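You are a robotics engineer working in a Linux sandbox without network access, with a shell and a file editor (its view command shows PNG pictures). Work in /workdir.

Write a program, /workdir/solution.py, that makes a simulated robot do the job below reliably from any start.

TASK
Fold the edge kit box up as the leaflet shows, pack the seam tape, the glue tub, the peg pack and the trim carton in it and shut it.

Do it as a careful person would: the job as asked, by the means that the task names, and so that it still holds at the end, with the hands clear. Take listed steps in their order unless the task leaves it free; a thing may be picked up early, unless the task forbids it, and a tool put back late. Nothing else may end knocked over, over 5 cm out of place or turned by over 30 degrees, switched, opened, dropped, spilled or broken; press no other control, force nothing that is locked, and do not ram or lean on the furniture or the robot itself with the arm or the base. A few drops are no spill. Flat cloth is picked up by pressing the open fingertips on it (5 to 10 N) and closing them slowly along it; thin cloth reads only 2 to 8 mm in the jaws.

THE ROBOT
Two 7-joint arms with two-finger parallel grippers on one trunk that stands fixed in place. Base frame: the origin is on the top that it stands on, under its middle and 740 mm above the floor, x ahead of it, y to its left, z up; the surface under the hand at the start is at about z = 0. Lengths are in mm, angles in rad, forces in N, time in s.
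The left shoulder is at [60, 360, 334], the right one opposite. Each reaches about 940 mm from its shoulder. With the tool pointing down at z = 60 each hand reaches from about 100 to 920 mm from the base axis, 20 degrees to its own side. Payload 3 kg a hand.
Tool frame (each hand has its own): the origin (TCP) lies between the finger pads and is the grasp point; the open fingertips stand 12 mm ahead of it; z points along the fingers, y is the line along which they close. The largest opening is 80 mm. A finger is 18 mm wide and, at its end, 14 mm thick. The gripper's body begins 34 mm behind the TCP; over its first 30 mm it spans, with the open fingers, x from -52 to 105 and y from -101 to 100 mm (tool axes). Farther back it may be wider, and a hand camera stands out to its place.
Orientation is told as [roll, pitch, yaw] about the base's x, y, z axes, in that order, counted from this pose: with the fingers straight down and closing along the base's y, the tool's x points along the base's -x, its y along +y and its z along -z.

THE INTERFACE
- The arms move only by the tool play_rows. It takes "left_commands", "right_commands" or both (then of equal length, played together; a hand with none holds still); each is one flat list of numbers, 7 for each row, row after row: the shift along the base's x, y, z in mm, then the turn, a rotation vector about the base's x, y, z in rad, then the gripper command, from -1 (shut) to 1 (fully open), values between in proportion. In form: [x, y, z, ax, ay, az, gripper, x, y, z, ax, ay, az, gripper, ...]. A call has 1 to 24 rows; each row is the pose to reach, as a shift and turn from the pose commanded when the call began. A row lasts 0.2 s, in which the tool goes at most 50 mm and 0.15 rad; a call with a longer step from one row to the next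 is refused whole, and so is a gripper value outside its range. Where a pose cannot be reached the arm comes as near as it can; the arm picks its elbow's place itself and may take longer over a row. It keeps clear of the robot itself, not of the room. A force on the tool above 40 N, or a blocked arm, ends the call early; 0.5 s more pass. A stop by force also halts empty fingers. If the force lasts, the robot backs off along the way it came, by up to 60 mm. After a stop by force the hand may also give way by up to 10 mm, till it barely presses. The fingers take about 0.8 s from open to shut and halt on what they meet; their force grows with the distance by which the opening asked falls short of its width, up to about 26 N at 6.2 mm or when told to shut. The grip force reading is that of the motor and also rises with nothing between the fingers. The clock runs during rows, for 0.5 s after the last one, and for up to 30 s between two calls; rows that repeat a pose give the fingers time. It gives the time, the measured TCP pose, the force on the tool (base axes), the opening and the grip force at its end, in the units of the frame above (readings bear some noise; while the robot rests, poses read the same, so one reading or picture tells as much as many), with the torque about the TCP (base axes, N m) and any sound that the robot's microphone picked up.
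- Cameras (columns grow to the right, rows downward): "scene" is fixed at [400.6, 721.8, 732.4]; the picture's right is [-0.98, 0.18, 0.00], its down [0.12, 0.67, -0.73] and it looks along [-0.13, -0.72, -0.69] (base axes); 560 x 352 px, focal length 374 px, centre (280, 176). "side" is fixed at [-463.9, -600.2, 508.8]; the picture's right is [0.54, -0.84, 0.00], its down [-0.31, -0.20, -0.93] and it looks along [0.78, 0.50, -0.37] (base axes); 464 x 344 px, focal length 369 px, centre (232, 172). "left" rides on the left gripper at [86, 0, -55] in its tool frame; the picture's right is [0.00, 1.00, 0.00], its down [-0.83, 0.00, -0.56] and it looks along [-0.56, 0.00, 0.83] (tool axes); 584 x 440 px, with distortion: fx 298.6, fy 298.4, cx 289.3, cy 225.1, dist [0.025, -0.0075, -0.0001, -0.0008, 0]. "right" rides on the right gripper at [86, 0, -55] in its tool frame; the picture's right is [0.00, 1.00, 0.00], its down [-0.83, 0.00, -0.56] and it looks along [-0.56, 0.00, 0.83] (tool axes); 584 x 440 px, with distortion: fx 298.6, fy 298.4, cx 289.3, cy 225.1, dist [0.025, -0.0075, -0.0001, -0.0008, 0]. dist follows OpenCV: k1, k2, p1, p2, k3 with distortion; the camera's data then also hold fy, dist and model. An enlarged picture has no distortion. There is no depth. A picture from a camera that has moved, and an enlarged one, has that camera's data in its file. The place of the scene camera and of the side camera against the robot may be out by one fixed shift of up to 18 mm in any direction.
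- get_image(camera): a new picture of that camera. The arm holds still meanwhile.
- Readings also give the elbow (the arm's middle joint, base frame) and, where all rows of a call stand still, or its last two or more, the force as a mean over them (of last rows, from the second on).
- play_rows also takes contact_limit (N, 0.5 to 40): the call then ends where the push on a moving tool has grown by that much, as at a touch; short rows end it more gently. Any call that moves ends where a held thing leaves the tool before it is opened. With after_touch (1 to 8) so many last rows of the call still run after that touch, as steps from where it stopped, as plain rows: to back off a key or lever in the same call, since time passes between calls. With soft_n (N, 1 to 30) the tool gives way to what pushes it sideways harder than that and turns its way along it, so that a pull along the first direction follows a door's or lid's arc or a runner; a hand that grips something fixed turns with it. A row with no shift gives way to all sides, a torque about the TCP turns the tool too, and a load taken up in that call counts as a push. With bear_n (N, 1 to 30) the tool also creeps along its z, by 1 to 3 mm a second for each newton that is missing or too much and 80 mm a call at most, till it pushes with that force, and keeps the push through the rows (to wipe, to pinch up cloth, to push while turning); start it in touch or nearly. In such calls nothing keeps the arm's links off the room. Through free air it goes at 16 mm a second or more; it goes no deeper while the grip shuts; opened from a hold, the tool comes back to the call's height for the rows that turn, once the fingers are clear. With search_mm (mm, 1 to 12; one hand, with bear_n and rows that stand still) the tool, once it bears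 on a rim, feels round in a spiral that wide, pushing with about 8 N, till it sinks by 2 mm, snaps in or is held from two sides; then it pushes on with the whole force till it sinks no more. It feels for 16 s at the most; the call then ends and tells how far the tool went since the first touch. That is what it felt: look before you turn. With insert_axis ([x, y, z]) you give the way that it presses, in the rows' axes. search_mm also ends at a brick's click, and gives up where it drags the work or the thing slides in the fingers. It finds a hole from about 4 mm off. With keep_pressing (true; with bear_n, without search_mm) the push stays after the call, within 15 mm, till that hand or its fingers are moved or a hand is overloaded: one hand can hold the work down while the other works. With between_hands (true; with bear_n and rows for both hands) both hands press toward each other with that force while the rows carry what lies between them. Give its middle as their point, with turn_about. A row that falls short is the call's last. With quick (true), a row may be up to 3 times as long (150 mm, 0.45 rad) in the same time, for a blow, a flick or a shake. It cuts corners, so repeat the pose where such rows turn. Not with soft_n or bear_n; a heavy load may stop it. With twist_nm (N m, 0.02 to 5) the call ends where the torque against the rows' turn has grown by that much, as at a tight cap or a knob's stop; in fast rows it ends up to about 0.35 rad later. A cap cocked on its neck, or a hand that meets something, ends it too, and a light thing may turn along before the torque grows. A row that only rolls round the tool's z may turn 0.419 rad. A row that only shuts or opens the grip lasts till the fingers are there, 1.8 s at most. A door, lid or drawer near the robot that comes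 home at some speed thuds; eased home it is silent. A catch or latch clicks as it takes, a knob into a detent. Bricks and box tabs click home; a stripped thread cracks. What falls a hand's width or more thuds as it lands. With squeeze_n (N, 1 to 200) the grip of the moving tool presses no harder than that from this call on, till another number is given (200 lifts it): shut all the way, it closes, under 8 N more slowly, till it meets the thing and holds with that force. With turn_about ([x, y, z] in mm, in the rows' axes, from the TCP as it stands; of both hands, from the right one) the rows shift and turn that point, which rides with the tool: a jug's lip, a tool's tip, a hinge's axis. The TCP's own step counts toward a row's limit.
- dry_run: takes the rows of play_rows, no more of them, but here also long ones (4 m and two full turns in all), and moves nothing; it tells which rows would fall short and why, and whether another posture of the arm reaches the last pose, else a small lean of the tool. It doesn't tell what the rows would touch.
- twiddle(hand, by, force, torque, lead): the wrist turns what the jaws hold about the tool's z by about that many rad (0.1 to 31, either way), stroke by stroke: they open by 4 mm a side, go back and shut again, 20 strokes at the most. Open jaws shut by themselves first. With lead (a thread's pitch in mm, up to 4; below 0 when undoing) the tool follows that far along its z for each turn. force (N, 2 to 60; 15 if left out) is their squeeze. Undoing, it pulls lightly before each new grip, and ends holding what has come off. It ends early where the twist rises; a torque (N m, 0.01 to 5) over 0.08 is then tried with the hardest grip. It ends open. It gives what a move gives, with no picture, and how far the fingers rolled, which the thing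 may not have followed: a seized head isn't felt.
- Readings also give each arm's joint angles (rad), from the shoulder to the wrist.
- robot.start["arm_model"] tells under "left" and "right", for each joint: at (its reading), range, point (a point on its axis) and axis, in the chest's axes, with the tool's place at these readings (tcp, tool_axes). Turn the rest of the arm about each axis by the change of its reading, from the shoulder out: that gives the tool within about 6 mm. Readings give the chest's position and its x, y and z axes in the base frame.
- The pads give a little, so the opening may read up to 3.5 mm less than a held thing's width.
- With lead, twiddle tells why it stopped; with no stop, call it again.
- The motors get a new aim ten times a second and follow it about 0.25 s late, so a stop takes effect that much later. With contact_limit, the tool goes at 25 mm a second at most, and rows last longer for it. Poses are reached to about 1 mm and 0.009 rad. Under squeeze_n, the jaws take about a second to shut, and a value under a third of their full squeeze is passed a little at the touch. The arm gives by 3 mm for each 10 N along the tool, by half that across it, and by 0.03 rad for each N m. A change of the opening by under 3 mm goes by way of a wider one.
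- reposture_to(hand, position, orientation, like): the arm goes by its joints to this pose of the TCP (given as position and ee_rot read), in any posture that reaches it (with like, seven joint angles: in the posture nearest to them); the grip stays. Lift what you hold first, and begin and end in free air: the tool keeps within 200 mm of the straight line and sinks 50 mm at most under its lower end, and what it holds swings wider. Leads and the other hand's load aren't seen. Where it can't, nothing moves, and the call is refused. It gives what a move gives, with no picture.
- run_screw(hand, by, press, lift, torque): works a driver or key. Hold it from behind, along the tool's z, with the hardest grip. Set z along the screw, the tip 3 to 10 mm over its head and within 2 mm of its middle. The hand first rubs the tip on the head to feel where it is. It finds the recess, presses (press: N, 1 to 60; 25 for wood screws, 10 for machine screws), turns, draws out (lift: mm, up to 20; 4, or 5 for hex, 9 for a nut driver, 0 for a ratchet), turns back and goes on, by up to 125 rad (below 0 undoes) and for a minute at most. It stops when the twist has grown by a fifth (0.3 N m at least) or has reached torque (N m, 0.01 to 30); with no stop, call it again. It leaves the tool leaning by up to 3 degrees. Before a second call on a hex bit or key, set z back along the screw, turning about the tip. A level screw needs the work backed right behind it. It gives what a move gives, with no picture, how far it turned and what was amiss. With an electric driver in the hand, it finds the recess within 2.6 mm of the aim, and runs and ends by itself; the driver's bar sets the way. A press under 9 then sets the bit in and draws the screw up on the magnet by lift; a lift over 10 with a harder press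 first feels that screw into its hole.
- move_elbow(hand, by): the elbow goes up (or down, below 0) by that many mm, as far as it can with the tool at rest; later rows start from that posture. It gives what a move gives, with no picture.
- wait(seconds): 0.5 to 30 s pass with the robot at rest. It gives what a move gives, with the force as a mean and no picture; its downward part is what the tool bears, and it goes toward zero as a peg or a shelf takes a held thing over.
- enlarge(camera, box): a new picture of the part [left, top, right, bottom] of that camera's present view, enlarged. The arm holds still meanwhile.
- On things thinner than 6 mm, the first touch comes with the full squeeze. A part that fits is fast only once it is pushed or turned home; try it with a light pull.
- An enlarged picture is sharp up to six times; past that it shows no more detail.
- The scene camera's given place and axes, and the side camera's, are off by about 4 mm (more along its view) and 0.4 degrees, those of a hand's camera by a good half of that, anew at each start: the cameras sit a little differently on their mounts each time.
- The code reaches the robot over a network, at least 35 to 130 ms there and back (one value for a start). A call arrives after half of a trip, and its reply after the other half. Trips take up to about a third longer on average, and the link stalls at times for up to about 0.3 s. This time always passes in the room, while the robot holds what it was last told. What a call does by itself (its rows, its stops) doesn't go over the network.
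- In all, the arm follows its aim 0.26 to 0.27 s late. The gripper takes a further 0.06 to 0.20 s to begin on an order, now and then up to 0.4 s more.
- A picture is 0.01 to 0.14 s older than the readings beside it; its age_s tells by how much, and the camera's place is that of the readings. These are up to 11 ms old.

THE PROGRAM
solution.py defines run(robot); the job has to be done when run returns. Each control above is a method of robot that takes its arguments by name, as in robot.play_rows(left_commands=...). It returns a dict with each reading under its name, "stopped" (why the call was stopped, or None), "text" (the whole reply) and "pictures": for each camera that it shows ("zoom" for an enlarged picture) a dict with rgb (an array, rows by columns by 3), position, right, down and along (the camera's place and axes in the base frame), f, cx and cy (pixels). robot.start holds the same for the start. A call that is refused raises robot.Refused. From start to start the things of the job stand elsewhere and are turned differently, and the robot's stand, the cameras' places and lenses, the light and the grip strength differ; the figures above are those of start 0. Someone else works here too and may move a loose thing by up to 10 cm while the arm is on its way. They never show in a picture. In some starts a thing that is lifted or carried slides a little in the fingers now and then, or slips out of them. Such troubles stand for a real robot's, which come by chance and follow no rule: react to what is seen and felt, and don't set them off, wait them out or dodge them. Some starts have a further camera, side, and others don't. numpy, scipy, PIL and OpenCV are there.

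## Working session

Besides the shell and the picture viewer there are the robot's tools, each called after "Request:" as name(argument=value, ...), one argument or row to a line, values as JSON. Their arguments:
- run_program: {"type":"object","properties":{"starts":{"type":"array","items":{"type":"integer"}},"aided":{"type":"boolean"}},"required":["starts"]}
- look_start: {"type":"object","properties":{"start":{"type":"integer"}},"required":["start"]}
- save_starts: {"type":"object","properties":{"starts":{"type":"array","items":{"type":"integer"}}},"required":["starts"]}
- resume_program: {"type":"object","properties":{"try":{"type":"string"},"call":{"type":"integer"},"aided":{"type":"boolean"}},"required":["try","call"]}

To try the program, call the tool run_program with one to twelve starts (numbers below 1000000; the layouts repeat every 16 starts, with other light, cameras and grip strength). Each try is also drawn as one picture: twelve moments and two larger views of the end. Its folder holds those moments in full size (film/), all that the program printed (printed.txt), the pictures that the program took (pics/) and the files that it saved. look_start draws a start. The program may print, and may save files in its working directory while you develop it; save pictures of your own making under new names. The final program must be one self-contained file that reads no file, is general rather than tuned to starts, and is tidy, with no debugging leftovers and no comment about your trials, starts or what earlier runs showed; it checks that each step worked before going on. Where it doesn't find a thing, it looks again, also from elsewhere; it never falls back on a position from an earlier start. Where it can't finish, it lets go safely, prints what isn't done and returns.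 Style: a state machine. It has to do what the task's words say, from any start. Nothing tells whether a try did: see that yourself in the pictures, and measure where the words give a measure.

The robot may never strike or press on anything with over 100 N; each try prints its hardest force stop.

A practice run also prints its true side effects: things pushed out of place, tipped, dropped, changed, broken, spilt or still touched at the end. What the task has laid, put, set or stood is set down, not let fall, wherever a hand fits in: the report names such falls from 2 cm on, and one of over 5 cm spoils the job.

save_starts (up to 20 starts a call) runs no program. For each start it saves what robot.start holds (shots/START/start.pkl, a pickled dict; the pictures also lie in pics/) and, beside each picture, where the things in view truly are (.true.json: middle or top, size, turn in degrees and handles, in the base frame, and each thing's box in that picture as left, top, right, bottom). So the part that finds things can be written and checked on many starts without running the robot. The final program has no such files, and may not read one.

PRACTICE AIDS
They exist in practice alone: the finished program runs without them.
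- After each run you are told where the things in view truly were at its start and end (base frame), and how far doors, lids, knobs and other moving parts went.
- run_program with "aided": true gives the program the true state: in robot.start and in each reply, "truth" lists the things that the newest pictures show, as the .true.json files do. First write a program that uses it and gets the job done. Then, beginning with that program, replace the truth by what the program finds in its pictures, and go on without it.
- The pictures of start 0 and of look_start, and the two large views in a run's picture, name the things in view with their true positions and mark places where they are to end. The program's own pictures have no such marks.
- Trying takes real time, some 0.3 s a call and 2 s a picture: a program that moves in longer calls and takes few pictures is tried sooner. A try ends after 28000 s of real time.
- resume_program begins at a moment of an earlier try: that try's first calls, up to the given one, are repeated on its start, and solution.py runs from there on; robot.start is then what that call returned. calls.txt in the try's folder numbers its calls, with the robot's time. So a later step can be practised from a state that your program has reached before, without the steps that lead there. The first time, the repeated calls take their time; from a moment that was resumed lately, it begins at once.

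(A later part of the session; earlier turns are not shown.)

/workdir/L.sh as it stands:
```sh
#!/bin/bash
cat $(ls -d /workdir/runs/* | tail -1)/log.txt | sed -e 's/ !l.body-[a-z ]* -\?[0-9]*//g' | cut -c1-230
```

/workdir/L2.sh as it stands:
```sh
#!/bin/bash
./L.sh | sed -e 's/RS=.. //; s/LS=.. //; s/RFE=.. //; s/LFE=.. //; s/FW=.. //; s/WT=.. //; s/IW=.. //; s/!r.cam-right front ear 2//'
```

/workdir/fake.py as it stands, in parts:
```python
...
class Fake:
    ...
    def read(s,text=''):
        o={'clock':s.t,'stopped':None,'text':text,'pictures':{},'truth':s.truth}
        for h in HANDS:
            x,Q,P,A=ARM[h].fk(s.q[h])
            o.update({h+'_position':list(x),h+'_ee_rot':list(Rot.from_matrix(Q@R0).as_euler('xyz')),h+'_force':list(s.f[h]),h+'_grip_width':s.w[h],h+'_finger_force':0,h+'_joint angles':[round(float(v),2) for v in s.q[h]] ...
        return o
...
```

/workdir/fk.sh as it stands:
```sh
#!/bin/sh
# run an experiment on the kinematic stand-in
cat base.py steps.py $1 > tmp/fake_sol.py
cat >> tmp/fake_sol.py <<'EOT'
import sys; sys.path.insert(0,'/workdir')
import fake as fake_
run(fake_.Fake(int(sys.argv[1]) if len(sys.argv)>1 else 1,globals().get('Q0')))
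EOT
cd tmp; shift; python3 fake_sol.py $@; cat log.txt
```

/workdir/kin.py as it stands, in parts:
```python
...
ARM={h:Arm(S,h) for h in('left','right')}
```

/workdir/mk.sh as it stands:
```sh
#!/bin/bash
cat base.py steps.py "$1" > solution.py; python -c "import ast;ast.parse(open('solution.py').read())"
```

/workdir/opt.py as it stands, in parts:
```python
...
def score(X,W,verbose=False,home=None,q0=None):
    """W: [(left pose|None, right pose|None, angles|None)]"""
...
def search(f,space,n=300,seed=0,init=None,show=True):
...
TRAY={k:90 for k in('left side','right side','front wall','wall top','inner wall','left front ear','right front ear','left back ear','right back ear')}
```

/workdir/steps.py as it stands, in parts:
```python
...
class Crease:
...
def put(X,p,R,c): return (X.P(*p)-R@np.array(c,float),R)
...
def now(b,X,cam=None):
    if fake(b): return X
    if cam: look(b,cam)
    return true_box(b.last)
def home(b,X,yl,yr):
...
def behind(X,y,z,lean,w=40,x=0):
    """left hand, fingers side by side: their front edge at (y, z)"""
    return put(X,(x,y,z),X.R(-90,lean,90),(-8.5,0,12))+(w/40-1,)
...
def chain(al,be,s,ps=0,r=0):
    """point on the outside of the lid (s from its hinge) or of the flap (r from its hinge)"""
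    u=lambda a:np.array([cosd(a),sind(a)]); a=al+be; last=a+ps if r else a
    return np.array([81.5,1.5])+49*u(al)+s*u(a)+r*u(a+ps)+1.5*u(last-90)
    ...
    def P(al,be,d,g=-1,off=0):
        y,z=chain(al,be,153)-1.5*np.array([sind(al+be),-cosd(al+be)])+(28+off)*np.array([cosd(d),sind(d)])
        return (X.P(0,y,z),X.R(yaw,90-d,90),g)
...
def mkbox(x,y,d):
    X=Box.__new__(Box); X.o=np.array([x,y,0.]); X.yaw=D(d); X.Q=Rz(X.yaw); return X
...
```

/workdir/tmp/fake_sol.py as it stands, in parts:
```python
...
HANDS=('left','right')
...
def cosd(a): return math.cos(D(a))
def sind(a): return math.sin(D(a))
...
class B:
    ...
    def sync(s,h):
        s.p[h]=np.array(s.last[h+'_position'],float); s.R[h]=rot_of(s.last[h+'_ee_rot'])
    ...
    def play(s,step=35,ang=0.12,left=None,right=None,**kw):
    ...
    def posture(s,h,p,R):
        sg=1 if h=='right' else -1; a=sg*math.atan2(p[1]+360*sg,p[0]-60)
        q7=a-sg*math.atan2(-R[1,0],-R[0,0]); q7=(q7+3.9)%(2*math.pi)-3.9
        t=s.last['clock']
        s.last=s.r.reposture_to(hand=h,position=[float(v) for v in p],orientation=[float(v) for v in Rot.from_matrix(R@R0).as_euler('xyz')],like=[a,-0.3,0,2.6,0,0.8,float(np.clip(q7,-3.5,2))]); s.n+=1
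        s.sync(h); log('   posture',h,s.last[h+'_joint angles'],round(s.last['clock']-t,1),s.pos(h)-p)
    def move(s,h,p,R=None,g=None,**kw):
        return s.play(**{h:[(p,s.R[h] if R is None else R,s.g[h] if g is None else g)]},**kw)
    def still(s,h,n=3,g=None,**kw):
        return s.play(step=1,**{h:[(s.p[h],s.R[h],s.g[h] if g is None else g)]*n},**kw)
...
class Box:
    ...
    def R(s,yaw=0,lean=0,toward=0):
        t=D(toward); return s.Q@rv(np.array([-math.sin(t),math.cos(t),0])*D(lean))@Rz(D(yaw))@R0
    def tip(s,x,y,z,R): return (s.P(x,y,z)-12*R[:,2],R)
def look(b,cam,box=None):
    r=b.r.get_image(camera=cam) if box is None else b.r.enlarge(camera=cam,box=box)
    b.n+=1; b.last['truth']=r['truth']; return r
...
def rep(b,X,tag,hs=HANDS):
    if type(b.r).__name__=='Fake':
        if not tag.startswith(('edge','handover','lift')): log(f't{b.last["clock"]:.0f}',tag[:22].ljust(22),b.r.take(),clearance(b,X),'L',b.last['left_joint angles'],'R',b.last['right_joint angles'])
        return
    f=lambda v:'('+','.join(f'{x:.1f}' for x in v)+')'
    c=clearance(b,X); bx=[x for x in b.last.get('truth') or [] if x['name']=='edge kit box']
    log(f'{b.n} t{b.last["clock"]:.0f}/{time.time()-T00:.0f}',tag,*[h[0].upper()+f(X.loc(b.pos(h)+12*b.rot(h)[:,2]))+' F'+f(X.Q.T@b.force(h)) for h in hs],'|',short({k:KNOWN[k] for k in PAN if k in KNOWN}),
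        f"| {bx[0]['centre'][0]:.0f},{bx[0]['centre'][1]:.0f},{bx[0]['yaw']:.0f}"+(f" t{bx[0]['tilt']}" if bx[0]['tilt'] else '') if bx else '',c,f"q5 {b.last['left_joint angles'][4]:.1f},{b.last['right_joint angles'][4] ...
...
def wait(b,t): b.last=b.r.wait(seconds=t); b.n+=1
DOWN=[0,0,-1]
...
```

```bash
cd /workdir && ./L2.sh; ls runs/053*/pics
```

```text
2 t589/99 holder off L(0.6,33.1,130.3) F(0.2,0.8,1.6) R(34.4,-132.4,105.3) F(-0.2,-0.3,0.3) | RBE=92 LBE=91 BW=90 LID=34 RLW=90 LLW=90 LF=51 | 320,29,-20  q5 0.8,1.7 el 643
6 t593/105 swung L(-9.4,15.6,88.3) F(-0.5,-0.8,1.5) R(45.7,-121.5,105.1) F(-0.5,0.0,-0.8) | RBE=92 LBE=91 BW=90 LID=62 RLW=90 LLW=90 LF=51 | 306,24,-20  q5 1.0,1.7 el 579
8 t597/112 caught L(-9.4,15.5,88.1) F(-0.5,0.4,-0.4) R(35.0,-87.6,94.5) F(0.6,0.2,-0.1) | RBE=92 LBE=91 BW=90 LID=64 RLW=90 LLW=90 LF=67 | 307,27,-19  q5 1.0,1.8 el 557
10 t601/119 backed L(-10.6,92.0,32.4) F(0.7,0.5,0.6) R(35.0,-87.8,94.7) F(0.8,-0.5,1.6) | RBE=92 LBE=91 BW=90 LID=62 RLW=90 LLW=90 LF=73 | 306,24,-19  q5 1.6,1.8 el 504
11 t602/121 flap 69 68 L(-10.6,92.3,32.6) F(-0.2,1.4,0.5) R(34.1,-86.4,84.6) F(0.6,-1.4,1.3) | RBE=92 LBE=91 BW=90 LID=65 RLW=90 LLW=90 LF=79 | 305,25,-19  q5 1.6,1.9 el 493
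12 t604/122 flap 70 80 L(-10.6,92.3,32.6) F(-0.2,0.9,-0.2) R(34.6,-83.2,79.4) F(0.4,-1.3,0.9) | RBE=92 LBE=91 BW=90 LID=66 RLW=90 LLW=90 LF=86 | 306,25,-19  q5 1.6,1.9 el 485
13 t605/123 flap 70 92 L(-10.7,92.4,32.6) F(0.5,1.2,-0.2) R(34.8,-79.1,76.9) F(-0.2,-2.0,1.1) | RBE=92 LBE=91 BW=90 LID=67 RLW=90 LLW=90 LF=93 | 306,25,-19  q5 1.6,1.9 el 479
14 t606/125 flap 70 105 L(-10.6,92.6,32.5) F(-0.5,2.0,-0.7) R(34.6,-73.5,75.1) F(0.8,-2.2,1.6) | RBE=92 LBE=90 BW=89 LID=68 RLW=90 LLW=90 LF=102 | 306,24,-19  q5 1.6,1.9 el 477
15 t607/128 flap 74 104 L(-10.6,92.4,32.5) F(-0.6,2.1,0.3) R(35.0,-75.4,65.0) F(0.4,-2.4,1.2) | RBE=92 LBE=90 BW=89 LID=72 RLW=90 LLW=90 LF=101 | 306,24,-19  q5 1.6,1.9 el 469
16 t608/130 flap 77 101 L(-10.6,92.4,32.5) F(-0.1,2.0,0.1) R(34.4,-77.0,57.4) F(-0.1,-0.8,2.9) | RBE=92 LBE=90 BW=89 LID=75 RLW=90 LLW=90 LF=100 | 305,24,-19  q5 1.6,2.0 el 466
17 t610/132 flap 80 98 L(-10.4,92.4,32.9) F(-1.0,1.9,0.9) R(34.3,-77.2,55.7) F(-1.8,1.1,18.6) | RBE=92 LBE=90 BW=88 LID=76 RLW=90 LLW=90 LF=100 | 305,24,-19  q5 1.6,2.0 el 467
18 t612/135 above L(-10.5,92.0,32.4) F(-0.9,0.3,0.2) R(33.9,-87.8,96.0) F(0.6,-0.8,1.1) | RBE=90 LBE=90 BW=84 LID=67 RLW=90 LLW=90 LF=73 | 304,21,-19  q5 1.6,1.8 el 501
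20 t615/140 above L(-10.5,92.0,32.4) F(-0.1,0.2,-0.3) R(34.0,-87.9,95.8) F(-0.2,-0.3,0.4) | RBE=90 LBE=90 BW=84 LID=67 RLW=90 LLW=90 LF=73 | 304,21,-19  q5 1.6,1.8 el 499
22 t620/146 pressed L(-10.7,91.8,32.6) F(-0.1,-0.5,-0.2) R(34.9,-56.7,54.7) F(0.6,0.3,-0.5) | RBE=89 LBE=89 BW=62 LID=46 RLW=90 LLW=89 LF=73 | 297,4,-20  q5 1.6,2.0 el 455
23 t622/149 pressed L(-10.7,91.9,32.5) F(0.2,0.2,0.4) R(34.6,-56.8,29.7) F(-0.1,0.2,-0.1) | RBE=89 LBE=89 BW=62 LID=46 RLW=90 LLW=89 LF=73 | 297,4,-20  !r.body-right front ear -1 q5 1.6,2.0 el 
25 t624/153 off L(-10.0,90.7,112.2) F(0.8,-0.2,-0.2) R(34.2,-56.7,109.5) F(0.5,0.1,-0.8) | RBE=89 LBE=89 BW=54 LID=44 RLW=90 LLW=89 LF=64 | 296,0,-20  !l.small-lid -7 !l.small-lid flap -7 q5 0.
26 t645/174 later L(-9.9,90.8,112.2) F(0.0,0.2,-0.0) R(34.2,-56.8,109.4) F(-0.0,-0.0,0.0) | RBE=89 LBE=89 BW=54 LID=44 RLW=90 LLW=89 LF=64 | 296,0,-20  !l.small-lid -7 !l.small-lid flap -7 q5 0
27 t665/197 later L(-9.9,90.8,112.2) F(0.0,0.1,0.1) R(34.2,-56.8,109.4) F(0.0,-0.0,0.0) | RBE=89 LBE=89 BW=54 LID=44 RLW=90 LLW=89 LF=64 | 296,0,-20  !l.small-lid -7 !l.small-lid flap -7 q5 0.9
28 t686/220 later L(-9.9,90.8,112.2) F(0.0,0.1,0.1) R(34.3,-56.8,109.4) F(0.0,0.0,0.0) | RBE=89 LBE=89 BW=54 LID=44 RLW=90 LLW=89 LF=64 | 296,0,-20  !l.small-lid -7 !l.small-lid flap -7 q5 0.9,
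324_right.json
324_right.png
339_right.json
339_right.png
344_right.json
344_right.png
```

```bash
cd /workdir
sed -n '262,280p' runs/053_start1/calls.txt; cat > e.py <<'E'
Q0={'left':[1.54,0.36,-0.8,2.67,1.53,0.6,-2.59],'right':[0.87,0.05,-0.03,2.73,1.75,0.4,-2.5]}
@safe
def run(b):
    X=mkbox(306,24,-19); X=now(b,X,'right')
    Rp=lambda X,y,z:put(X,(25,y,z),X.R(90,22,-60),(-8.5,0,12))+(-1,)
    F=lambda be,ps,r=10:Rp(X,*chain(90,be,152.9,ps,r))
    b.play(right=[F(65,72,14)],step=2); rep(b,X,'shifted')
    for be,ps in((68,88),(69,105),(74,106),(78,102),(82,98)):
        b.play(right=[F(be,ps)],step=3); rep(b,X,f'flap {be} {ps}')
    b.play(left=[behind(X,97,40,22,x=-10),behind(X,95,85,22,x=-10),behind(X,25,85,22,x=-20)],step=20); rep(b,X,'left over')
    b.move('left',*behind(X,25,58,22,x=-20),step=3); rep(b,X,'left down')
    b.play(right=[(b.p['right']+X.Q@[0,-25,15],b.R['right'])],step=20); rep(b,X,'right off')
    b.move('left',*behind(X,25,53,22,x=-20),step=1); rep(b,X,'left down')
    b.still('left',8,bear_n=12,insert_axis=DOWN); rep(b,X,'pressed'); wait(b,4)
    b.sync('left'); b.play(**{h:[(b.p[h]+[0,0,120],b.R[h])] for h in HANDS},step=20); look(b,'right'); rep(b,X,'off')
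    for k in range(3): wait(b,15); rep(b,X,'later')
E
./fk.sh e.py | cut -c1-120 ; ./mk.sh e.py
```

```text
262 586.0 s play_rows
263 588.9 s play_rows
264 590.5 s play_rows
265 591.9 s play_rows
266 593.2 s play_rows
267 593.3 s get_image
268 595.0 s play_rows
269 596.6 s play_rows
270 599.7 s play_rows
271 601.0 s play_rows
272 602.4 s play_rows
273 603.6 s play_rows
274 604.7 s play_rows
275 605.7 s play_rows
276 607.2 s play_rows
277 608.5 s play_rows
278 609.7 s play_rows
279 611.8 s play_rows
280 615.4 s wait
t3 shifted                gap 57 bulge/bulge  L [1.54, 0.36, -0.8, 2.67, 1.53, 0.6, -2.59] R [0.93, 0.01, 0.02, 2.77, 1.
t4 flap 68 88             gap 55 bulge/bulge  L [1.54, 0.36, -0.8, 2.67, 1.53, 0.6, -2.59] R [0.93, 0.04, 0.02, 2.75, 1.
t5 flap 69 105            gap 52 bulge/bulge  L [1.54, 0.36, -0.8, 2.67, 1.53, 0.6, -2.59] R [0.93, 0.06, 0.02, 2.74, 1.
t7 flap 74 106            gap 48 bulge/bulge  L [1.54, 0.36, -0.8, 2.67, 1.53, 0.6, -2.59] R [0.93, 0.1, 0.03, 2.72, 1.4
t8 flap 78 102            gap 46 bulge/bulge  L [1.54, 0.36, -0.8, 2.67, 1.53, 0.6, -2.59] R [0.92, 0.14, 0.03, 2.71, 1.
t9 flap 82 98             gap 43 bulge/bulge  L [1.54, 0.36, -0.8, 2.67, 1.53, 0.6, -2.59] R [0.92, 0.17, 0.04, 2.69, 1.
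t12 left over              gap -10 bulge/bulge  L [1.74, 0.11, -0.8, 2.74, 1.35, 0.4, -2.24] R [0.92, 0.17, 0.04, 2.69, 
t15 left down              gap -23 bulge/bulge  L [1.71, 0.25, -0.76, 2.69, 1.54, 0.47, -2.39] R [0.92, 0.17, 0.04, 2.69
t16 right off              gap -8 bulge/bulge  L [1.71, 0.25, -0.76, 2.69, 1.54, 0.47, -2.39] R [0.91, 0.07, 0.02, 2.78,
t18 left down              gap 5 bulge/bulge  L [1.7, 0.27, -0.75, 2.68, 1.57, 0.48, -2.42] R [0.91, 0.07, 0.02, 2.78, 1
t20 pressed                gap 5 bulge/bulge  L [1.7, 0.27, -0.75, 2.68, 1.57, 0.48, -2.42] R [0.91, 0.07, 0.02, 2.78, 1
t27 off                    gap 16 bulge/bulge  L [1.41, -0.32, -0.61, 2.88, 0.43, 0.38, -1.49] R [0.75, -0.41, 0.07, 2.9
t42 later                  gap 999   L [1.41, -0.32, -0.61, 2.88, 0.43, 0.38, -1.49] R [0.75, -0.41, 0.07, 2.92, 0.73, 0
t57 later                  gap 999   L [1.41, -0.32, -0.61, 2.88, 0.43, 0.38, -1.49] R [0.75, -0.41, 0.07, 2.92, 0.73, 0
t72 later                  gap 999   L [1.41, -0.32, -0.61, 2.88, 0.43, 0.38, -1.49] R [0.75, -0.41, 0.07, 2.92, 0.73, 0
```

```bash
cd /workdir && python3 - <<'E'
s=open('e.py').read()
s=s.replace("behind(X,25,85,22,x=-20)","behind(X,35,85,32,x=-35)").replace("behind(X,25,58,22,x=-20)","behind(X,35,57,32,x=-35)").replace("behind(X,25,53,22,x=-20)","behind(X,35,53,32,x=-35)").replace("X.R(90,22,-60)","X.R(90,27,-60)")
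open('e.py','w').write(s)
E
./fk.sh e.py | cut -c1-50 | tr '\n' ';' ; ./mk.sh e.py
```

```text
t3 shifted                gap 60 bulge/bulge  L [1;t4 flap 68 88             gap 56 bulge/bulge  L [1;t5 flap 69 105            gap 53 bulge/bulge  L [1;t6 flap 74 106            gap 53 bulge/bulge  L [1;t8 flap 78 102            gap 52 bulge/bulge  L [1;t9 flap 82 98             gap 52 bulge/bulge  L [1;t12 left over              gap 47 bulge/bulge  L [;t14 left down              gap 44 bulge/bulge  L [;t16 right off              gap 58 bulge/bulge  L [;t17 left down              gap 71 bulge/bulge  L [;t20 pressed                gap 71 bulge/bulge  L [;t26 off                    gap 76 bulge/bulge  L [;t41 later                  gap 999   L [1.4, -0.39;t56 later                  gap 999   L [1.4, -0.39;t71 later                  gap 999   L [1.4, -0.39;
```

Request:
resume_program(
  try="053_start1",
  call=271,
  aided=true,
)

```text
start 1: the program ran to its end; ended at 676 s after 18 calls; force stops 1, the hardest at 46 N; side effects: edge box back is still touched; edge box flap is still touched; picture: runs/054_start1/film.png
truly, at the start (base frame, mm): edge kit box middle [246.0, -175.0, 2.0], turned 19.0 degrees; seam tape middle [248.0, -511.0, 10.0], turned 173.0 degrees; edge kit box inside top [245.0, -173.0, 3.0], turned 19.0 degrees; glue tub middle [141.0, -576.0, 12.0], turned -8.0 degrees; peg pack middle [412.0, -487.0, 11.0], turned 135.0 degrees; trim carton middle [255.0, -629.0, 10.0], turned 100.0 degrees; box leaflet middle [570.0, -217.0, 133.0], turned -91.0 degrees; edge kit box right back ear middle [316.0, -39.0, 2.0], turned to 0.0 degrees (shut 90.0, open 0.0); edge kit box inner wall middle [299.0, -328.0, 2.0], turned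 to 0.0 degrees (shut 90.0, open 0.0); edge kit box right side middle [351.0, -138.0, 2.0], turned to 0.0 degrees (shut 90.0, open 0.0); edge kit box wall top middle [290.0, -302.0, 2.0], turned to -0.0 degrees (shut 90.0, open 0.0); edge kit box right front ear middle [386.0, -240.0, 2.0], turned to -0.0 degrees (shut 90.0, open 0.0); edge kit box right lid wing middle [272.0, 57.0, 2.0], turned to 0.0 degrees (shut 90.0, open 0.0); edge kit box front wall middle [280.0, -275.0, 2.0], turned to -0.0 degrees (shut 90.0, open 0.0); edge kit box left front ear middle [176.0, -313.0, 2.0], turned to -0.0 degrees (shut 90.0, open 0.0); edge kit box back wall middle [211.0, -75.0, 2.0], turned to -0.0 degrees (shut 90.0, open 0.0)
truly, at the end (base frame, mm): edge kit box middle [271.0, 13.0, 61.0], turned -10.0 degrees; seam tape middle [248.0, -511.0, 10.0], turned 173.0 degrees; edge kit box inside top [271.0, 13.0, 63.0], turned -10.0 degrees; glue tub middle [141.0, -576.0, 12.0], turned -8.0 degrees; peg pack middle [412.0, -487.0, 11.0], turned 135.0 degrees; trim carton middle [255.0, -629.0, 10.0], turned 100.0 degrees; edge kit box back wall middle [280.0, 63.0, 145.0], turned to 52.3 degrees (shut 90.0, open 0.0); edge kit box lid flap middle [254.0, -78.0, 214.0], turned to 112.2 degrees (shut 90.0, open 0.0); edge kit box right back ear middle [335.0, 37.0, 136.0], turned to 88.6 degrees (shut 90.0, open 0.0); edge kit box left back ear middle [219.0, 58.0, 136.0], turned to 88.2 degrees (shut 90.0, open 0.0); edge kit box right lid wing middle [346.0, -35.0, 186.0], turned to 89.5 degrees (shut 90.0, open 0.0); edge kit box lid middle [267.0, -9.0, 202.0], turned to 55.3 degrees (shut 90.0, open 0.0); edge kit box left lid wing middle [184.0, -5.0, 186.0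], turned to 89.5 degrees (shut 90.0, open 0.0); edge kit box right side middle [353.0, -21.0, 78.0], turned to 89.3 degrees (shut 90.0, open 0.0); edge kit box left side middle [182.0, 10.0, 78.0], turned to 89.2 degrees (shut 90.0, open 0.0); edge kit box wall top middle [255.0, -75.0, 36.0], turned to 89.7 degrees (shut 90.0, open 0.0)
truly, parts that move: edge kit box right back ear turns from 90 (shut) to 0 (open) degrees: 0 at the start, 0 to 92.1 on the way, 88.6 at the end; edge kit box inner wall turns from 90 (shut) to 0 (open) degrees: 0 at the start, 0 to 89.6 on the way, 89.4 at the end; edge kit box right side turns from 90 (shut) to 0 (open) degrees: 0 at the start, 0 to 89.5 on the way, 89.3 at the end; edge kit box wall top turns from 90 (shut) to 0 (open) degrees: -0 at the start, -0 to 89.8 on the way, 89.7 at the end; edge kit box right front ear turns from 90 (shut) to 0 (open) degrees: -0 at the start, -0 to -0 on the way, -0 at the end; edge kit box right lid wing turns from 90 (shut) to 0 (open) degrees: 0 at the start, 0 to 89.7 on the way, 89.5 at the end; edge kit box front wall turns from 90 (shut) to 0 (open) degrees: -0 at the start, -0 to 89.4 on the way, 89.4 at the end; edge kit box left front ear turns from 90 (shut) to 0 (open) degrees: -0 at the start, -0 to -0 on the way, -0 at the end
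```

```bash
cd /workdir && ./L2.sh; ls runs/054*/pics
```

```text
2 t604/31 shifted L(-9.6,92.0,32.3) F(-0.5,1.0,-0.3) R(24.8,-76.0,102.5) F(0.1,-1.7,1.4) | RBE=92 LBE=90 BW=86 LID=62 RLW=90 LLW=90 LF=89 | 297,26,-20  q5 1.6,1.4 el 500
3 t605/33 flap 68 88 L(-9.6,92.0,32.3) F(0.6,0.6,0.0) R(24.2,-74.3,97.1) F(1.7,-1.4,1.2) | RBE=92 LBE=90 BW=86 LID=63 RLW=90 LLW=90 LF=94 | 297,26,-20  q5 1.6,1.5 el 496
4 t606/34 flap 69 105 L(-9.6,92.0,32.3) F(0.0,1.2,-0.3) R(24.1,-72.6,92.6) F(0.1,-1.5,1.4) | RBE=92 LBE=90 BW=86 LID=64 RLW=90 LLW=90 LF=99 | 297,26,-20  q5 1.6,1.5 el 493
5 t608/37 flap 74 106 L(-9.6,91.9,32.3) F(-0.0,2.8,0.4) R(24.8,-76.7,79.2) F(1.4,-0.6,0.8) | RBE=92 LBE=90 BW=86 LID=70 RLW=90 LLW=90 LF=98 | 297,25,-20  q5 1.6,1.6 el 480
6 t609/39 flap 78 102 L(-9.6,92.0,32.3) F(-0.1,2.1,-0.7) R(24.4,-77.7,68.9) F(-0.5,-2.1,0.3) | RBE=92 LBE=90 BW=86 LID=74 RLW=90 LLW=90 LF=99 | 297,26,-20  q5 1.6,1.6 el 473
7 t611/41 flap 82 98 L(-9.6,92.0,32.3) F(-1.4,2.5,-0.2) R(24.3,-79.3,58.6) F(-0.7,-2.5,-0.8) | RBE=92 LBE=90 BW=86 LID=78 RLW=90 LLW=90 LF=97 | 297,26,-20  q5 1.6,1.7 el 462
   NOTE ['stopped in row 10 (right hand): the force on the tool passed its limit at 46 N (the readings are from after the stop); the commanded pose is now the measured one']
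8 t613/46 left over L(-32.0,65.6,78.5) F(-0.4,3.5,1.1) R(26.1,-94.4,57.6) F(1.0,-4.5,2.5) | RBE=89 LBE=89 BW=88 LID=75 RLW=90 LLW=90 LF=110 | 277,18,-13 t14  q5 1.5,1.7 el 547
9 t616/50 left down L(-36.6,50.1,50.1) F(-3.1,22.8,-6.5) R(27.1,-99.5,58.5) F(3.5,-23.0,6.4) | RBE=89 LBE=89 BW=86 LID=78 RLW=90 LLW=90 LF=125 | 270,-10,-9 t3  q5 1.7,1.7 el 498
   resync right [ -3.3 -13.8  -1.1]
10 t618/53 right off L(-34.8,40.6,52.6) F(0.3,2.0,-0.4) R(25.9,-118.3,72.4) F(-0.6,-2.0,1.1) | RBE=89 LBE=89 BW=85 LID=72 RLW=90 LLW=90 LF=114 | 266,-20,-10 t5  q5 1.7,1.6 el 523
11 t619/55 left down L(-35.3,41.8,48.5) F(-0.2,1.6,-1.1) R(25.9,-118.3,72.3) F(-0.1,-0.6,0.5) | RBE=89 LBE=89 BW=85 LID=71 RLW=90 LLW=90 LF=111 | 266,-20,-10 t3  q5 1.7,1.6 el 515
12 t622/58 pressed L(-35.2,42.0,26.9) F(-0.0,1.3,0.6) R(26.0,-118.2,72.4) F(0.3,-1.2,0.7) | RBE=89 LBE=89 BW=85 LID=71 RLW=90 LLW=90 LF=106 | 265,-21,-10  q5 1.8,1.6 el 487
15 t629/67 off L(-35.1,42.0,147.2) F(1.4,0.9,0.1) R(25.0,-118.9,192.1) F(0.5,-0.8,1.0) | RBE=89 LBE=88 BW=52 LID=55 RLW=90 LLW=90 LF=112 | 271,13,-10 t47  q5 1.0,0.9 el 790
16 t645/79 later L(-35.3,42.0,147.0) F(-0.0,1.4,-0.7) R(24.9,-118.9,192.0) F(0.1,-1.4,0.4) | RBE=89 LBE=88 BW=52 LID=55 RLW=90 LLW=90 LF=112 | 271,13,-10 t47  q5 1.0,0.9 el 791
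17 t660/90 later L(-35.3,42.0,147.0) F(-0.2,1.5,-0.7) R(24.9,-118.9,192.0) F(0.1,-1.4,0.5) | RBE=89 LBE=88 BW=52 LID=55 RLW=90 LLW=90 LF=112 | 271,13,-10 t47  q5 1.0,0.9 el 791
18 t676/104 later L(-35.3,42.0,147.0) F(-0.1,1.5,-0.6) R(24.9,-118.9,192.0) F(0.2,-1.5,0.5) | RBE=89 LBE=88 BW=52 LID=55 RLW=90 LLW=90 LF=112 | 271,13,-10 t47  q5 1.0,0.9 el 791
331_right.json
331_right.png
346_right.json
346_right.png
```

```bash
cd /workdir
cat >> steps.py <<'E'
def straddle(X,A,Bp,yaw=0,x=0):
    d=np.array(A)-Bp; w=float(np.hypot(*d)); l=math.degrees(math.atan2(d[1],d[0]))
    return put(X,(x,*A),X.R(yaw,l,-90),(0,w/2*(1 if yaw==0 else -1),12))+(w/40-1,)
def shut(b,X,yaw=0):
    wide=lambda al,be,s,w=80,l=0:straddle(X,chain(al,be,s),chain(al,be,s)-w*np.array([cosd(l),sind(l)]),yaw)
    p=wide(54,44,135); b.play(right=[(p[0]+X.Q@[0,15,60],)+p[1:]],step=30); b.play(right=[(p[0]+X.Q@[0,15,0],)+p[1:]],step=15); rep(b,X,'behind lid')
    b.play(right=[p,wide(65,48,133),wide(78,52,130),wide(88,56,127),wide(90,62,125),wide(90,68,125)],step=6); X=now(b,X,'right'); rep(b,X,'swung')
    b.play(left=[behind(X,110,100,25),behind(X,100,36,25)],step=20); b.play(left=[behind(X,83.5,36,25)],step=2); rep(b,X,'backed')
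    S=lambda be,ps,r=20:straddle(X,chain(90,be,125),chain(90,be,152.9,ps,r),yaw)
    b.play(right=[wide(90,68,125,w,0) for w in(70,60,50)],step=2); rep(b,X,'narrow')
    for be,ps,r in((68,62,20),(68,75,20),(68,90,20),(68,106,20),(73,106,18),(77,103,16),(80,99,16)):
        b.play(right=[S(be,ps,r)],step=2); rep(b,X,f'flap {be} {ps}')
    b.play(right=[wide(90,80,125,w,l) for w,l in((40,20),(50,14),(60,10))],step=2); rep(b,X,'flap free')
    b.play(left=[behind(X,100,36,25)],step=6)
    b.play(right=[wide(90,85,125,60,8),wide(90,89.5,125,60,8)],step=2); rep(b,X,'down')
    b.still('right',8,bear_n=10,insert_axis=DOWN); rep(b,X,'pressed'); wait(b,4)
    b.sync('right'); b.play(**{h:[(b.p[h]+[0,0,30],b.R[h])] for h in HANDS},step=5); rep(b,X,'off')
    b.play(**{h:[(b.p[h]+[0,0,130],b.R[h])] for h in HANDS},step=25); look(b,'right'); rep(b,X,'off')
    for k in range(3): wait(b,15); rep(b,X,'later')
E
cat > e.py <<'E'
Q0={'left':[1.59,-0.12,-0.95,2.83,0.8,0.38,-2.02],'right':[0.89,-0.03,-0.01,2.71,1.55,0.4,-2.3]}
@safe
def run(b):
    X=mkbox(296,0,-20)
    b.play(left=[(b.p['left']+X.Q@[0,60,10],b.R['left']),(X.P(0,260,260),X.R(-90))],right=[(b.p['right']+X.Q@[0,-30,60],b.R['right']),(X.P(30,-100,290),X.R(90))],step=20)
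    b.posture('left',X.P(0,260,260),X.R(-90)); b.posture('right',X.P(30,-100,290),X.R(YAW)); X=now(b,X,'left'); rep(b,X,'start')
    shut(b,X,YAW)
YAW=180
E
./fk.sh e.py | cut -c1-200; sed -i 's/YAW=180/YAW=0/' e.py;  ./fk.sh e.py | cut -c1-200
```

```text
   posture left [0.34, -0.54, 0.0, 2.8, 0.0, 0.88, -1.58] 4.0 [ 0. -0. -0.]
   posture right [0.84, -0.6, 0.0, 2.76, -0.0, 0.98, -1.95] 4.0 [-0. -0. -0.]
t11 start                  gap 120 bulge/bulge  L [0.34, -0.54, 0.0, 2.8, 0.0, 0.88, -1.58] R [0.84, -0.6, 0.0, 2.76, -0.0, 0.98, -1.95]
t16 behind lid             gap 48 bulge/l67  L [0.34, -0.54, 0.0, 2.8, 0.0, 0.88, -1.58] R [0.9, 0.07, 0.12, 2.4, -0.01, 0.67, -1.76]
t24 swung                  gap 61 bulge/l7  L [0.34, -0.54, 0.0, 2.8, 0.0, 0.88, -1.58] R [0.87, -0.05, 0.08, 2.86, 0.01, 0.33, -1.86]
t30 backed                 gap 51 l6/hand  L [0.87, 0.26, -0.08, 2.65, 1.51, 0.41, -2.58] R [0.87, -0.05, 0.08, 2.86, 0.01, 0.33, -1.86]
t32 narrow                 gap 41 l6/hand  L [0.87, 0.26, -0.08, 2.65, 1.51, 0.41, -2.58] R [0.87, -0.01, 0.08, 2.81, 0.0, 0.35, -1.84]
t33 flap 68 62             gap 40 l6/hand  L [0.87, 0.26, -0.08, 2.65, 1.51, 0.41, -2.58] R [0.88, -0.01, 0.09, 2.84, 0.07, 0.25, -1.89]
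t34 flap 68 75             gap 41 l6/hand  L [0.87, 0.26, -0.08, 2.65, 1.51, 0.41, -2.58] R [0.9, 0.0, 0.1, 2.88, 0.27, 0.12, -2.06]
t35 flap 68 90             gap 43 l6/hand  L [0.87, 0.26, -0.08, 2.65, 1.51, 0.41, -2.58] R [0.91, 0.04, 0.22, 2.85, 0.95, 0.02, -2.61]
t36 flap 68 106            gap 44 bulge/bulge  L [0.87, 0.26, -0.08, 2.65, 1.51, 0.41, -2.58] R [0.87, 0.1, 0.31, 2.71, 1.78, -0.01, -3.4]
t38 flap 73 106            gap 27 bulge/bulge  L [0.87, 0.26, -0.08, 2.65, 1.51, 0.41, -2.58] R [1.47, 0.13, -0.31, 2.67, 2.03, 0.07, -3.65]
t39 flap 77 103            gap 30 bulge/bulge  L [0.87, 0.26, -0.08, 2.65, 1.51, 0.41, -2.58] R [1.71, 0.18, -0.55, 2.68, 2.05, 0.12, -3.65]
t41 flap 80 99             gap 36 l6/bulge  L [0.87, 0.26, -0.08, 2.65, 1.51, 0.41, -2.58] R [2.13, 0.29, -0.96, 2.7, 2.12, 0.27, -3.65]
t43 flap free              gap 42 l6/bulge  L [0.87, 0.26, -0.08, 2.65, 1.51, 0.41, -2.58] R [2.1, 0.21, -0.9, 2.79, 1.32, 0.17, -2.88]
t47 down                   gap 80 l6/hand  L [0.85, 0.26, -0.1, 2.66, 1.48, 0.43, -2.6] R [2.04, 0.32, -0.83, 2.75, 1.42, 0.23, -2.94]
t49 pressed                gap 83 l6/bulge  L [0.85, 0.26, -0.1, 2.66, 1.48, 0.43, -2.6] R [2.04, 0.32, -0.83, 2.75, 1.42, 0.23, -2.94]
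t55 off                    gap 92 l6/bulge  L [0.86, 0.14, -0.12, 2.72, 1.34, 0.43, -2.46] R [2.26, 0.14, -1.1, 2.84, 0.99, 0.16, -2.6]
   resync right [ 33.8  42.4 -93.4]
t57 off                    gap 96 l7/hand ERR 108  L [0.76, -0.33, -0.12, 2.83, 0.69, 0.62, -1.84] R [2.51, 0.17, -1.44, 2.74, 0.74, 0.29, -2.41]
t72 later                  gap 999   L [0.76, -0.33, -0.12, 2.83, 0.69, 0.62, -1.84] R [2.51, 0.17, -1.44, 2.74, 0.74, 0.29, -2.41]
t87 later                  gap 999   L [0.76, -0.33, -0.12, 2.83, 0.69, 0.62, -1.84] R [2.51, 0.17, -1.44, 2.74, 0.74, 0.29, -2.41]
t102 later                  gap 999   L [0.76, -0.33, -0.12, 2.83, 0.69, 0.62, -1.84] R [2.51, 0.17, -1.44, 2.74, 0.74, 0.29, -2.41]
   posture left [0.34, -0.54, 0.0, 2.8, 0.0, 0.88, -1.58] 4.0 [ 0. -0. -0.]
   posture right [0.84, -0.6, 0.0, 2.76, -0.0, 0.98, 1.19] 4.0 [-0. -0. -0.]
t11 start                  gap 120 bulge/bulge  L [0.34, -0.54, 0.0, 2.8, 0.0, 0.88, -1.58] R [0.84, -0.6, 0.0, 2.76, -0.0, 0.98, 1.19]
t16 behind lid             gap 48 bulge/l67  L [0.34, -0.54, 0.0, 2.8, 0.0, 0.88, -1.58] R [0.9, 0.07, 0.12, 2.4, -0.01, 0.67, 1.38]
t24 swung                  gap 61 bulge/l7  L [0.34, -0.54, 0.0, 2.8, 0.0, 0.88, -1.58] R [0.87, -0.05, 0.08, 2.86, 0.01, 0.33, 1.28]
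t30 backed                 gap 51 l6/hand  L [0.87, 0.26, -0.08, 2.65, 1.51, 0.41, -2.58] R [0.87, -0.05, 0.08, 2.86, 0.01, 0.33, 1.28]
t32 narrow                 gap 41 l6/hand  L [0.87, 0.26, -0.08, 2.65, 1.51, 0.41, -2.58] R [0.87, -0.01, 0.08, 2.81, 0.0, 0.35, 1.3]
t33 flap 68 62             gap 40 l6/hand  L [0.87, 0.26, -0.08, 2.65, 1.51, 0.41, -2.58] R [0.88, -0.01, 0.09, 2.84, 0.07, 0.25, 1.25]
t34 flap 68 75             gap 41 l6/hand  L [0.87, 0.26, -0.08, 2.65, 1.51, 0.41, -2.58] R [0.9, 0.0, 0.1, 2.88, 0.27, 0.12, 1.08]
t35 flap 68 90             gap 43 l6/hand  L [0.87, 0.26, -0.08, 2.65, 1.51, 0.41, -2.58] R [0.91, 0.04, 0.22, 2.85, 0.95, 0.02, 0.53]
t36 flap 68 106            gap 44 bulge/bulge  L [0.87, 0.26, -0.08, 2.65, 1.51, 0.41, -2.58] R [0.87, 0.1, 0.31, 2.71, 1.78, -0.01, -0.26]
t38 flap 73 106            gap 19 bulge/bulge  L [0.87, 0.26, -0.08, 2.65, 1.51, 0.41, -2.58] R [0.93, 0.14, 0.21, 2.64, 2.14, 0.01, -0.66]
t39 flap 77 103            gap 17 bulge/bulge  L [0.87, 0.26, -0.08, 2.65, 1.51, 0.41, -2.58] R [0.96, 0.17, 0.16, 2.62, 2.23, 0.02, -0.76]
t41 flap 80 99             gap 20 bulge/bulge  L [0.87, 0.26, -0.08, 2.65, 1.51, 0.41, -2.58] R [1.03, 0.18, 0.05, 2.61, 2.4, 0.07, -0.96]
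t43 flap free              gap 16 bulge/bulge  L [0.87, 0.26, -0.08, 2.65, 1.51, 0.41, -2.58] R [0.91, 0.11, 0.2, 2.87, 0.85, -0.0, 0.61]
t47 down                   gap 80 l6/hand  L [0.85, 0.26, -0.1, 2.66, 1.48, 0.43, -2.6] R [0.9, 0.18, 0.21, 2.84, 0.81, -0.03, 0.64]
t49 pressed                gap 100 l6/hand  L [0.85, 0.26, -0.1, 2.66, 1.48, 0.43, -2.6] R [0.9, 0.18, 0.21, 2.84, 0.81, -0.03, 0.64]
t55 off                    gap 100 l6/hand  L [0.86, 0.14, -0.12, 2.72, 1.34, 0.43, -2.46] R [1.11, 0.04, -0.07, 2.91, 0.46, 0.06, 0.93]
t57 off                    gap 102 l6/hand  L [0.76, -0.33, -0.12, 2.83, 0.69, 0.62, -1.84] R [0.99, -0.47, -0.07, 2.9, 0.02, 0.57, 1.26]
t72 later                  gap 999   L [0.76, -0.33, -0.12, 2.83, 0.69, 0.62, -1.84] R [0.99, -0.47, -0.07, 2.9, 0.02, 0.57, 1.26]
t87 later                  gap 999   L [0.76, -0.33, -0.12, 2.83, 0.69, 0.62, -1.84] R [0.99, -0.47, -0.07, 2.9, 0.02, 0.57, 1.26]
t102 later                  gap 999   L [0.76, -0.33, -0.12, 2.83, 0.69, 0.62, -1.84] R [0.99, -0.47, -0.07, 2.9, 0.02, 0.57, 1.26]
```

```bash
cd /workdir && ./mk.sh e.py; tail -8 runs/053_start1/calls.txt
```

```text
282 617.2 s play_rows
283 619.5 s play_rows
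284 621.7 s play_rows
285 624.0 s play_rows
286 624.1 s get_image
287 644.7 s wait
288 665.4 s wait
289 686.0 s wait
```

Request:
resume_program(
  try="053_start1",
  call=286,
  aided=true,
)

```text
start 1: the program ran to its end; ended at 651 s after 11 calls; force stops 0; side effects: edge box lid is still touched; edge box flap is still touched; picture: runs/055_start1/film.png
truly, at the start (base frame, mm): edge kit box middle [246.0, -175.0, 2.0], turned 19.0 degrees; seam tape middle [248.0, -511.0, 10.0], turned 173.0 degrees; edge kit box inside top [245.0, -173.0, 3.0], turned 19.0 degrees; glue tub middle [141.0, -576.0, 12.0], turned -8.0 degrees; peg pack middle [412.0, -487.0, 11.0], turned 135.0 degrees; trim carton middle [255.0, -629.0, 10.0], turned 100.0 degrees; box leaflet middle [570.0, -217.0, 133.0], turned -91.0 degrees; edge kit box right back ear middle [316.0, -39.0, 2.0], turned to 0.0 degrees (shut 90.0, open 0.0); edge kit box inner wall middle [299.0, -328.0, 2.0], turned to 0.0 degrees (shut 90.0, open 0.0); edge kit box right side middle [351.0, -138.0, 2.0], turned to 0.0 degrees (shut 90.0, open 0.0); edge kit box wall top middle [290.0, -302.0, 2.0], turned to -0.0 degrees (shut 90.0, open 0.0); edge kit box right front ear middle [386.0, -240.0, 2.0], turned to -0.0 degrees (shut 90.0, open 0.0); edge kit box right lid wing middle [272.0, 57.0, 2.0], turned to 0.0 degrees (shut 90.0, open 0.0); edge kit box front wall middle [280.0, -275.0, 2.0], turned to -0.0 degrees (shut 90.0, open 0.0); edge kit box left front ear middle [176.0, -313.0, 2.0], turned to -0.0 degrees (shut 90.0, open 0.0); edge kit box back wall middle [211.0, -75.0, 2.0], turned to -0.0 degrees (shut 90.0, open 0.0)
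truly, at the end (base frame, mm): edge kit box middle [281.0, -43.0, 2.0], turned -20.0 degrees; seam tape middle [248.0, -511.0, 10.0], turned 173.0 degrees; edge kit box inside top [282.0, -41.0, 3.0], turned -20.0 degrees; glue tub middle [141.0, -576.0, 12.0], turned -8.0 degrees; peg pack middle [412.0, -487.0, 11.0], turned 135.0 degrees; trim carton middle [255.0, -629.0, 10.0], turned 100.0 degrees; edge kit box back wall middle [310.0, 37.0, 26.0], turned to 82.6 degrees (shut 90.0, open 0.0); edge kit box lid flap middle [261.0, -96.0, 128.0], turned to 57.1 degrees (shut 90.0, open 0.0); edge kit box lid middle [289.0, -20.0, 93.0], turned to 63.3 degrees (shut 90.0, open 0.0); edge kit box left back ear middle [253.0, 52.0, 26.0], turned to 89.1 degrees (shut 90.0, open 0.0); edge kit box wall top middle [254.0, -116.0, 51.0], turned to 89.4 degrees (shut 90.0, open 0.0); edge kit box left lid wing middle [208.0, -4.0, 79.0], turned to 90.5 degrees (shut 90.0, open 0.0); edge kit box inner wall middle [255.0, -113.0, 26.0], turned to 89.8 degrees (shut 90.0, open 0.0); edge kit box front wall middle [253.0, -119.0, 26.0], turned to 89.4 degrees (shut 90.0, open 0.0); edge kit box left front ear middle [200.0, -96.0, 26.0], turned to 89.6 degrees (shut 90.0, open 0.0); edge kit box left side middle [200.0, -13.0, 26.0], turned to 89.9 degrees (shut 90.0, open 0.0)
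truly, parts that move: edge kit box right back ear turns from 90 (shut) to 0 (open) degrees: 0 at the start, 0 to 92.1 on the way, 89.2 at the end; edge kit box inner wall turns from 90 (shut) to 0 (open) degrees: 0 at the start, 0 to 89.8 on the way, 89.8 at the end; edge kit box right side turns from 90 (shut) to 0 (open) degrees: 0 at the start, 0 to 90 on the way, 90 at the end; edge kit box wall top turns from 90 (shut) to 0 (open) degrees: -0 at the start, -0 to 89.6 on the way, 89.4 at the end; edge kit box right front ear turns from 90 (shut) to 0 (open) degrees: -0 at the start, -0 to -0 on the way, -0 at the end; edge kit box right lid wing turns from 90 (shut) to 0 (open) degrees: 0 at the start, 0 to 91.5 on the way, 91.5 at the end; edge kit box front wall turns from 90 (shut) to 0 (open) degrees: -0 at the start, -0 to 89.4 on the way, 89.4 at the end; edge kit box left front ear turns from 90 (shut) to 0 (open) degrees: -0 at the start, -0 to 89.6 on the way, 89.6 at the end
```

```bash
cd /workdir && ./L2.sh; ls runs/055*/pics
```

```text
   posture left [0.351, -0.541, -0.009, 2.801, -0.005, 0.88, -1.571] 1.3 [-0.  -0.4  0.2]
   posture right [0.806, -0.595, 0.033, 2.756, 0.019, 0.981, 1.173] 3.3 [0.6 0.1 0. ]
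4 t632/46 start L(0.2,260.2,248.3) F(0.4,0.4,-0.1) R(30.7,-99.4,278.0) F(0.3,0.2,-1.4) | BW=50 LID=42 RLW=90 LLW=89 LF=64 | 296,0,-20  q5 -0.0,0.0 el 827
6 t638/49 behind lid L(0.2,260.2,248.3) F(-0.0,-0.2,0.6) R(-0.3,67.5,175.4) F(-1.2,-0.7,0.6) | RBE=89 LBE=89 BW=50 LID=43 RLW=90 LLW=89 LF=64 | 296,0,-20  q5 -0.0,-0.0 el 681
9 t645/58 swung L(-1.7,305.4,248.3) F(-0.0,-0.4,0.0) R(-0.5,-27.9,101.9) F(-1.1,-2.0,6.6) | RBE=89 LBE=89 BW=83 LID=63 RLW=90 LLW=91 LF=57 | 281,-43,-20  q5 -0.0,0.1 el 711
   NOTE ['left hand out of reach, approached as far as the arm can: row 6 (row 6: the arm would meet the other arm; short by 4.0 mm and 0.0 rad)']
FAILED reach
347_right.json
347_right.png
352_left.json
352_left.png
357_right.json
357_right.png
```

```bash
cd /workdir
cat > tmp/o4.py <<'E'
exec(open('/workdir/opt.py').read())
A={**TRAY,'lid flap':92,'left lid wing':90,'right lid wing':90}
TILT=float(sys.argv[1])
def f(cx,cy,cd,sx,lean,wx,cam,hy):
    X=mkbox(cx,cy,cd); RH=X.R(90,lean,-90)
    def P(al,be,tilt,off=0):
        y,z=chain(al,be,120)+(32+off)*np.array([-sind(al+be),cosd(al+be)])
        return (X.P(81.5*wx,y,z),X.R(cam,tilt,-90))
    W=[(P(0,0,0,60),X.tip(86.5*sx,hy,80,RH),None),(P(0,0,0),X.tip(86.5*sx,hy,30,RH),A),(P(15,20,12),None,None),(P(TILT+20,20,TILT),None,{**A,'back wall':TILT+20,'lid':20,'lid flap':60})]
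    return score(X,W)
for seed in(1,2,3):
    search(f,dict(cx=(230,360),cy=(-230,0),cd=(-30,45),sx=[1,-1],lean=(15,33),wx=[1,-1],cam=[-90,90],hy=(-58,-45)),n=400,seed=seed)
E
time (python3 tmp/o4.py 30 > tmp/a.txt & python3 tmp/o4.py 40 > tmp/b.txt; wait); cat tmp/a.txt tmp/b.txt
```

```text
3 {'cx': 329, 'cy': -110, 'cd': 38, 'sx': -1, 'lean': 32, 'wx': 1, 'cam': -90, 'hy': -46} 
     gap=45 lim=0.01 err=1 hh=99 pan=8(3, 'left', 'mid') room=10(1, 'right') mast=77 table=22
3 {'cx': 336, 'cy': -178, 'cd': 35, 'sx': -1, 'lean': 18, 'wx': 1, 'cam': -90, 'hy': -50} 
     gap=54 lim=0.01 err=1 hh=99 pan=8(3, 'left', 'mid') room=9(1, 'right') mast=99 table=51
4 {'cx': 315, 'cy': -56, 'cd': 28, 'sx': -1, 'lean': 17, 'wx': 1, 'cam': -90, 'hy': -51} 
     gap=53 lim=0.01 err=1 hh=99 pan=8(3, 'left', 'mid') room=20(1, 'box') mast=99 table=52
1 {'cx': 257, 'cy': -203, 'cd': -16, 'sx': 1, 'lean': 16, 'wx': -1, 'cam': -90, 'hy': -50} 
     gap=47 lim=0.01 err=1 hh=92 pan=8(3, 'left', 'mid') room=9(1, 'box') mast=13 table=55
-15 {'cx': 311, 'cy': -181, 'cd': 45, 'sx': -1, 'lean': 18, 'wx': 1, 'cam': -90, 'hy': -50} 
     gap=28 lim=0.01 err=1 hh=96 pan=8(3, 'left', 'mid') room=9(1, 'right') mast=69 table=51
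0 {'cx': 328, 'cy': -25, 'cd': 28, 'sx': -1, 'lean': 24, 'wx': 1, 'cam': -90, 'hy': -53} 
     gap=44 lim=0.01 err=1 hh=99 pan=8(3, 'left', 'mid') room=9(1, 'box') mast=99 table=39
real	0m27.182s
user	0m52.706s
sys	0m0.092s
```

```bash
cd /workdir && python3 -c "
from kin import ARM
print(ARM['left'].rng.tolist(),ARM['right'].rng.tolist())"; cat > tmp/o5.py <<'E'
exec(open('/workdir/tmp/o4.py').read().split('for seed')[0].replace('return score(X,W)','return score(X,W,True)'))
print(f(325,-105,32,-1,20,1,-90,-48))
E
python3 tmp/o5.py 35
```

```text
[[-2.86234, 2.86234], [-1.72788, 1.72788], [-2.86234, 2.86234], [0.10472, 3.03687], [-2.86234, 2.86234], [-0.57596, 3.12414], [-3.64774, 2.07694]] [[-2.86234, 2.86234], [-1.72788, 1.72788], [-2.86234, 2.86234], [0.10472, 3.03687], [-2.86234, 2.86234], [-0.57596, 3.12414], [-3.64774, 2.07694]]
   0 [ 0.1 -0.2  0.9  3.   0.5  0.2 -0.6] [ 0.3 -0.1  0.3  3.   1.1  0.5 -2.5]
   1 [ 0.4  0.2  0.1  2.9 -1.1  0.   0.6] [ 0.4  0.1  0.3  2.9  1.4  0.3 -2.8]
   2 [-0.  -0.1  0.9  2.8  0.1  0.6 -0.2] [ 0.4  0.1  0.3  2.9  1.4  0.3 -2.8]
   3 [ 0.1  0.4  0.9  2.2 -0.3  1.4  0.1] [ 0.4  0.1  0.3  2.9  1.4  0.3 -2.8]
(np.float64(-13.002042383929489), {'gap': (34.0, (3, np.str_('bulge'), np.str_('bulge'))), 'lim': (0.0, (0, 'right')), 'err': (1.0, ''), 'hh': (99.0, ''), 'pan': (8.0, (3, 'left', 'mid')), 'room': (14.0, (1, 'right')), 'mast': (99.0, ''), 'table': (47.0, (1, 'right'))})
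```

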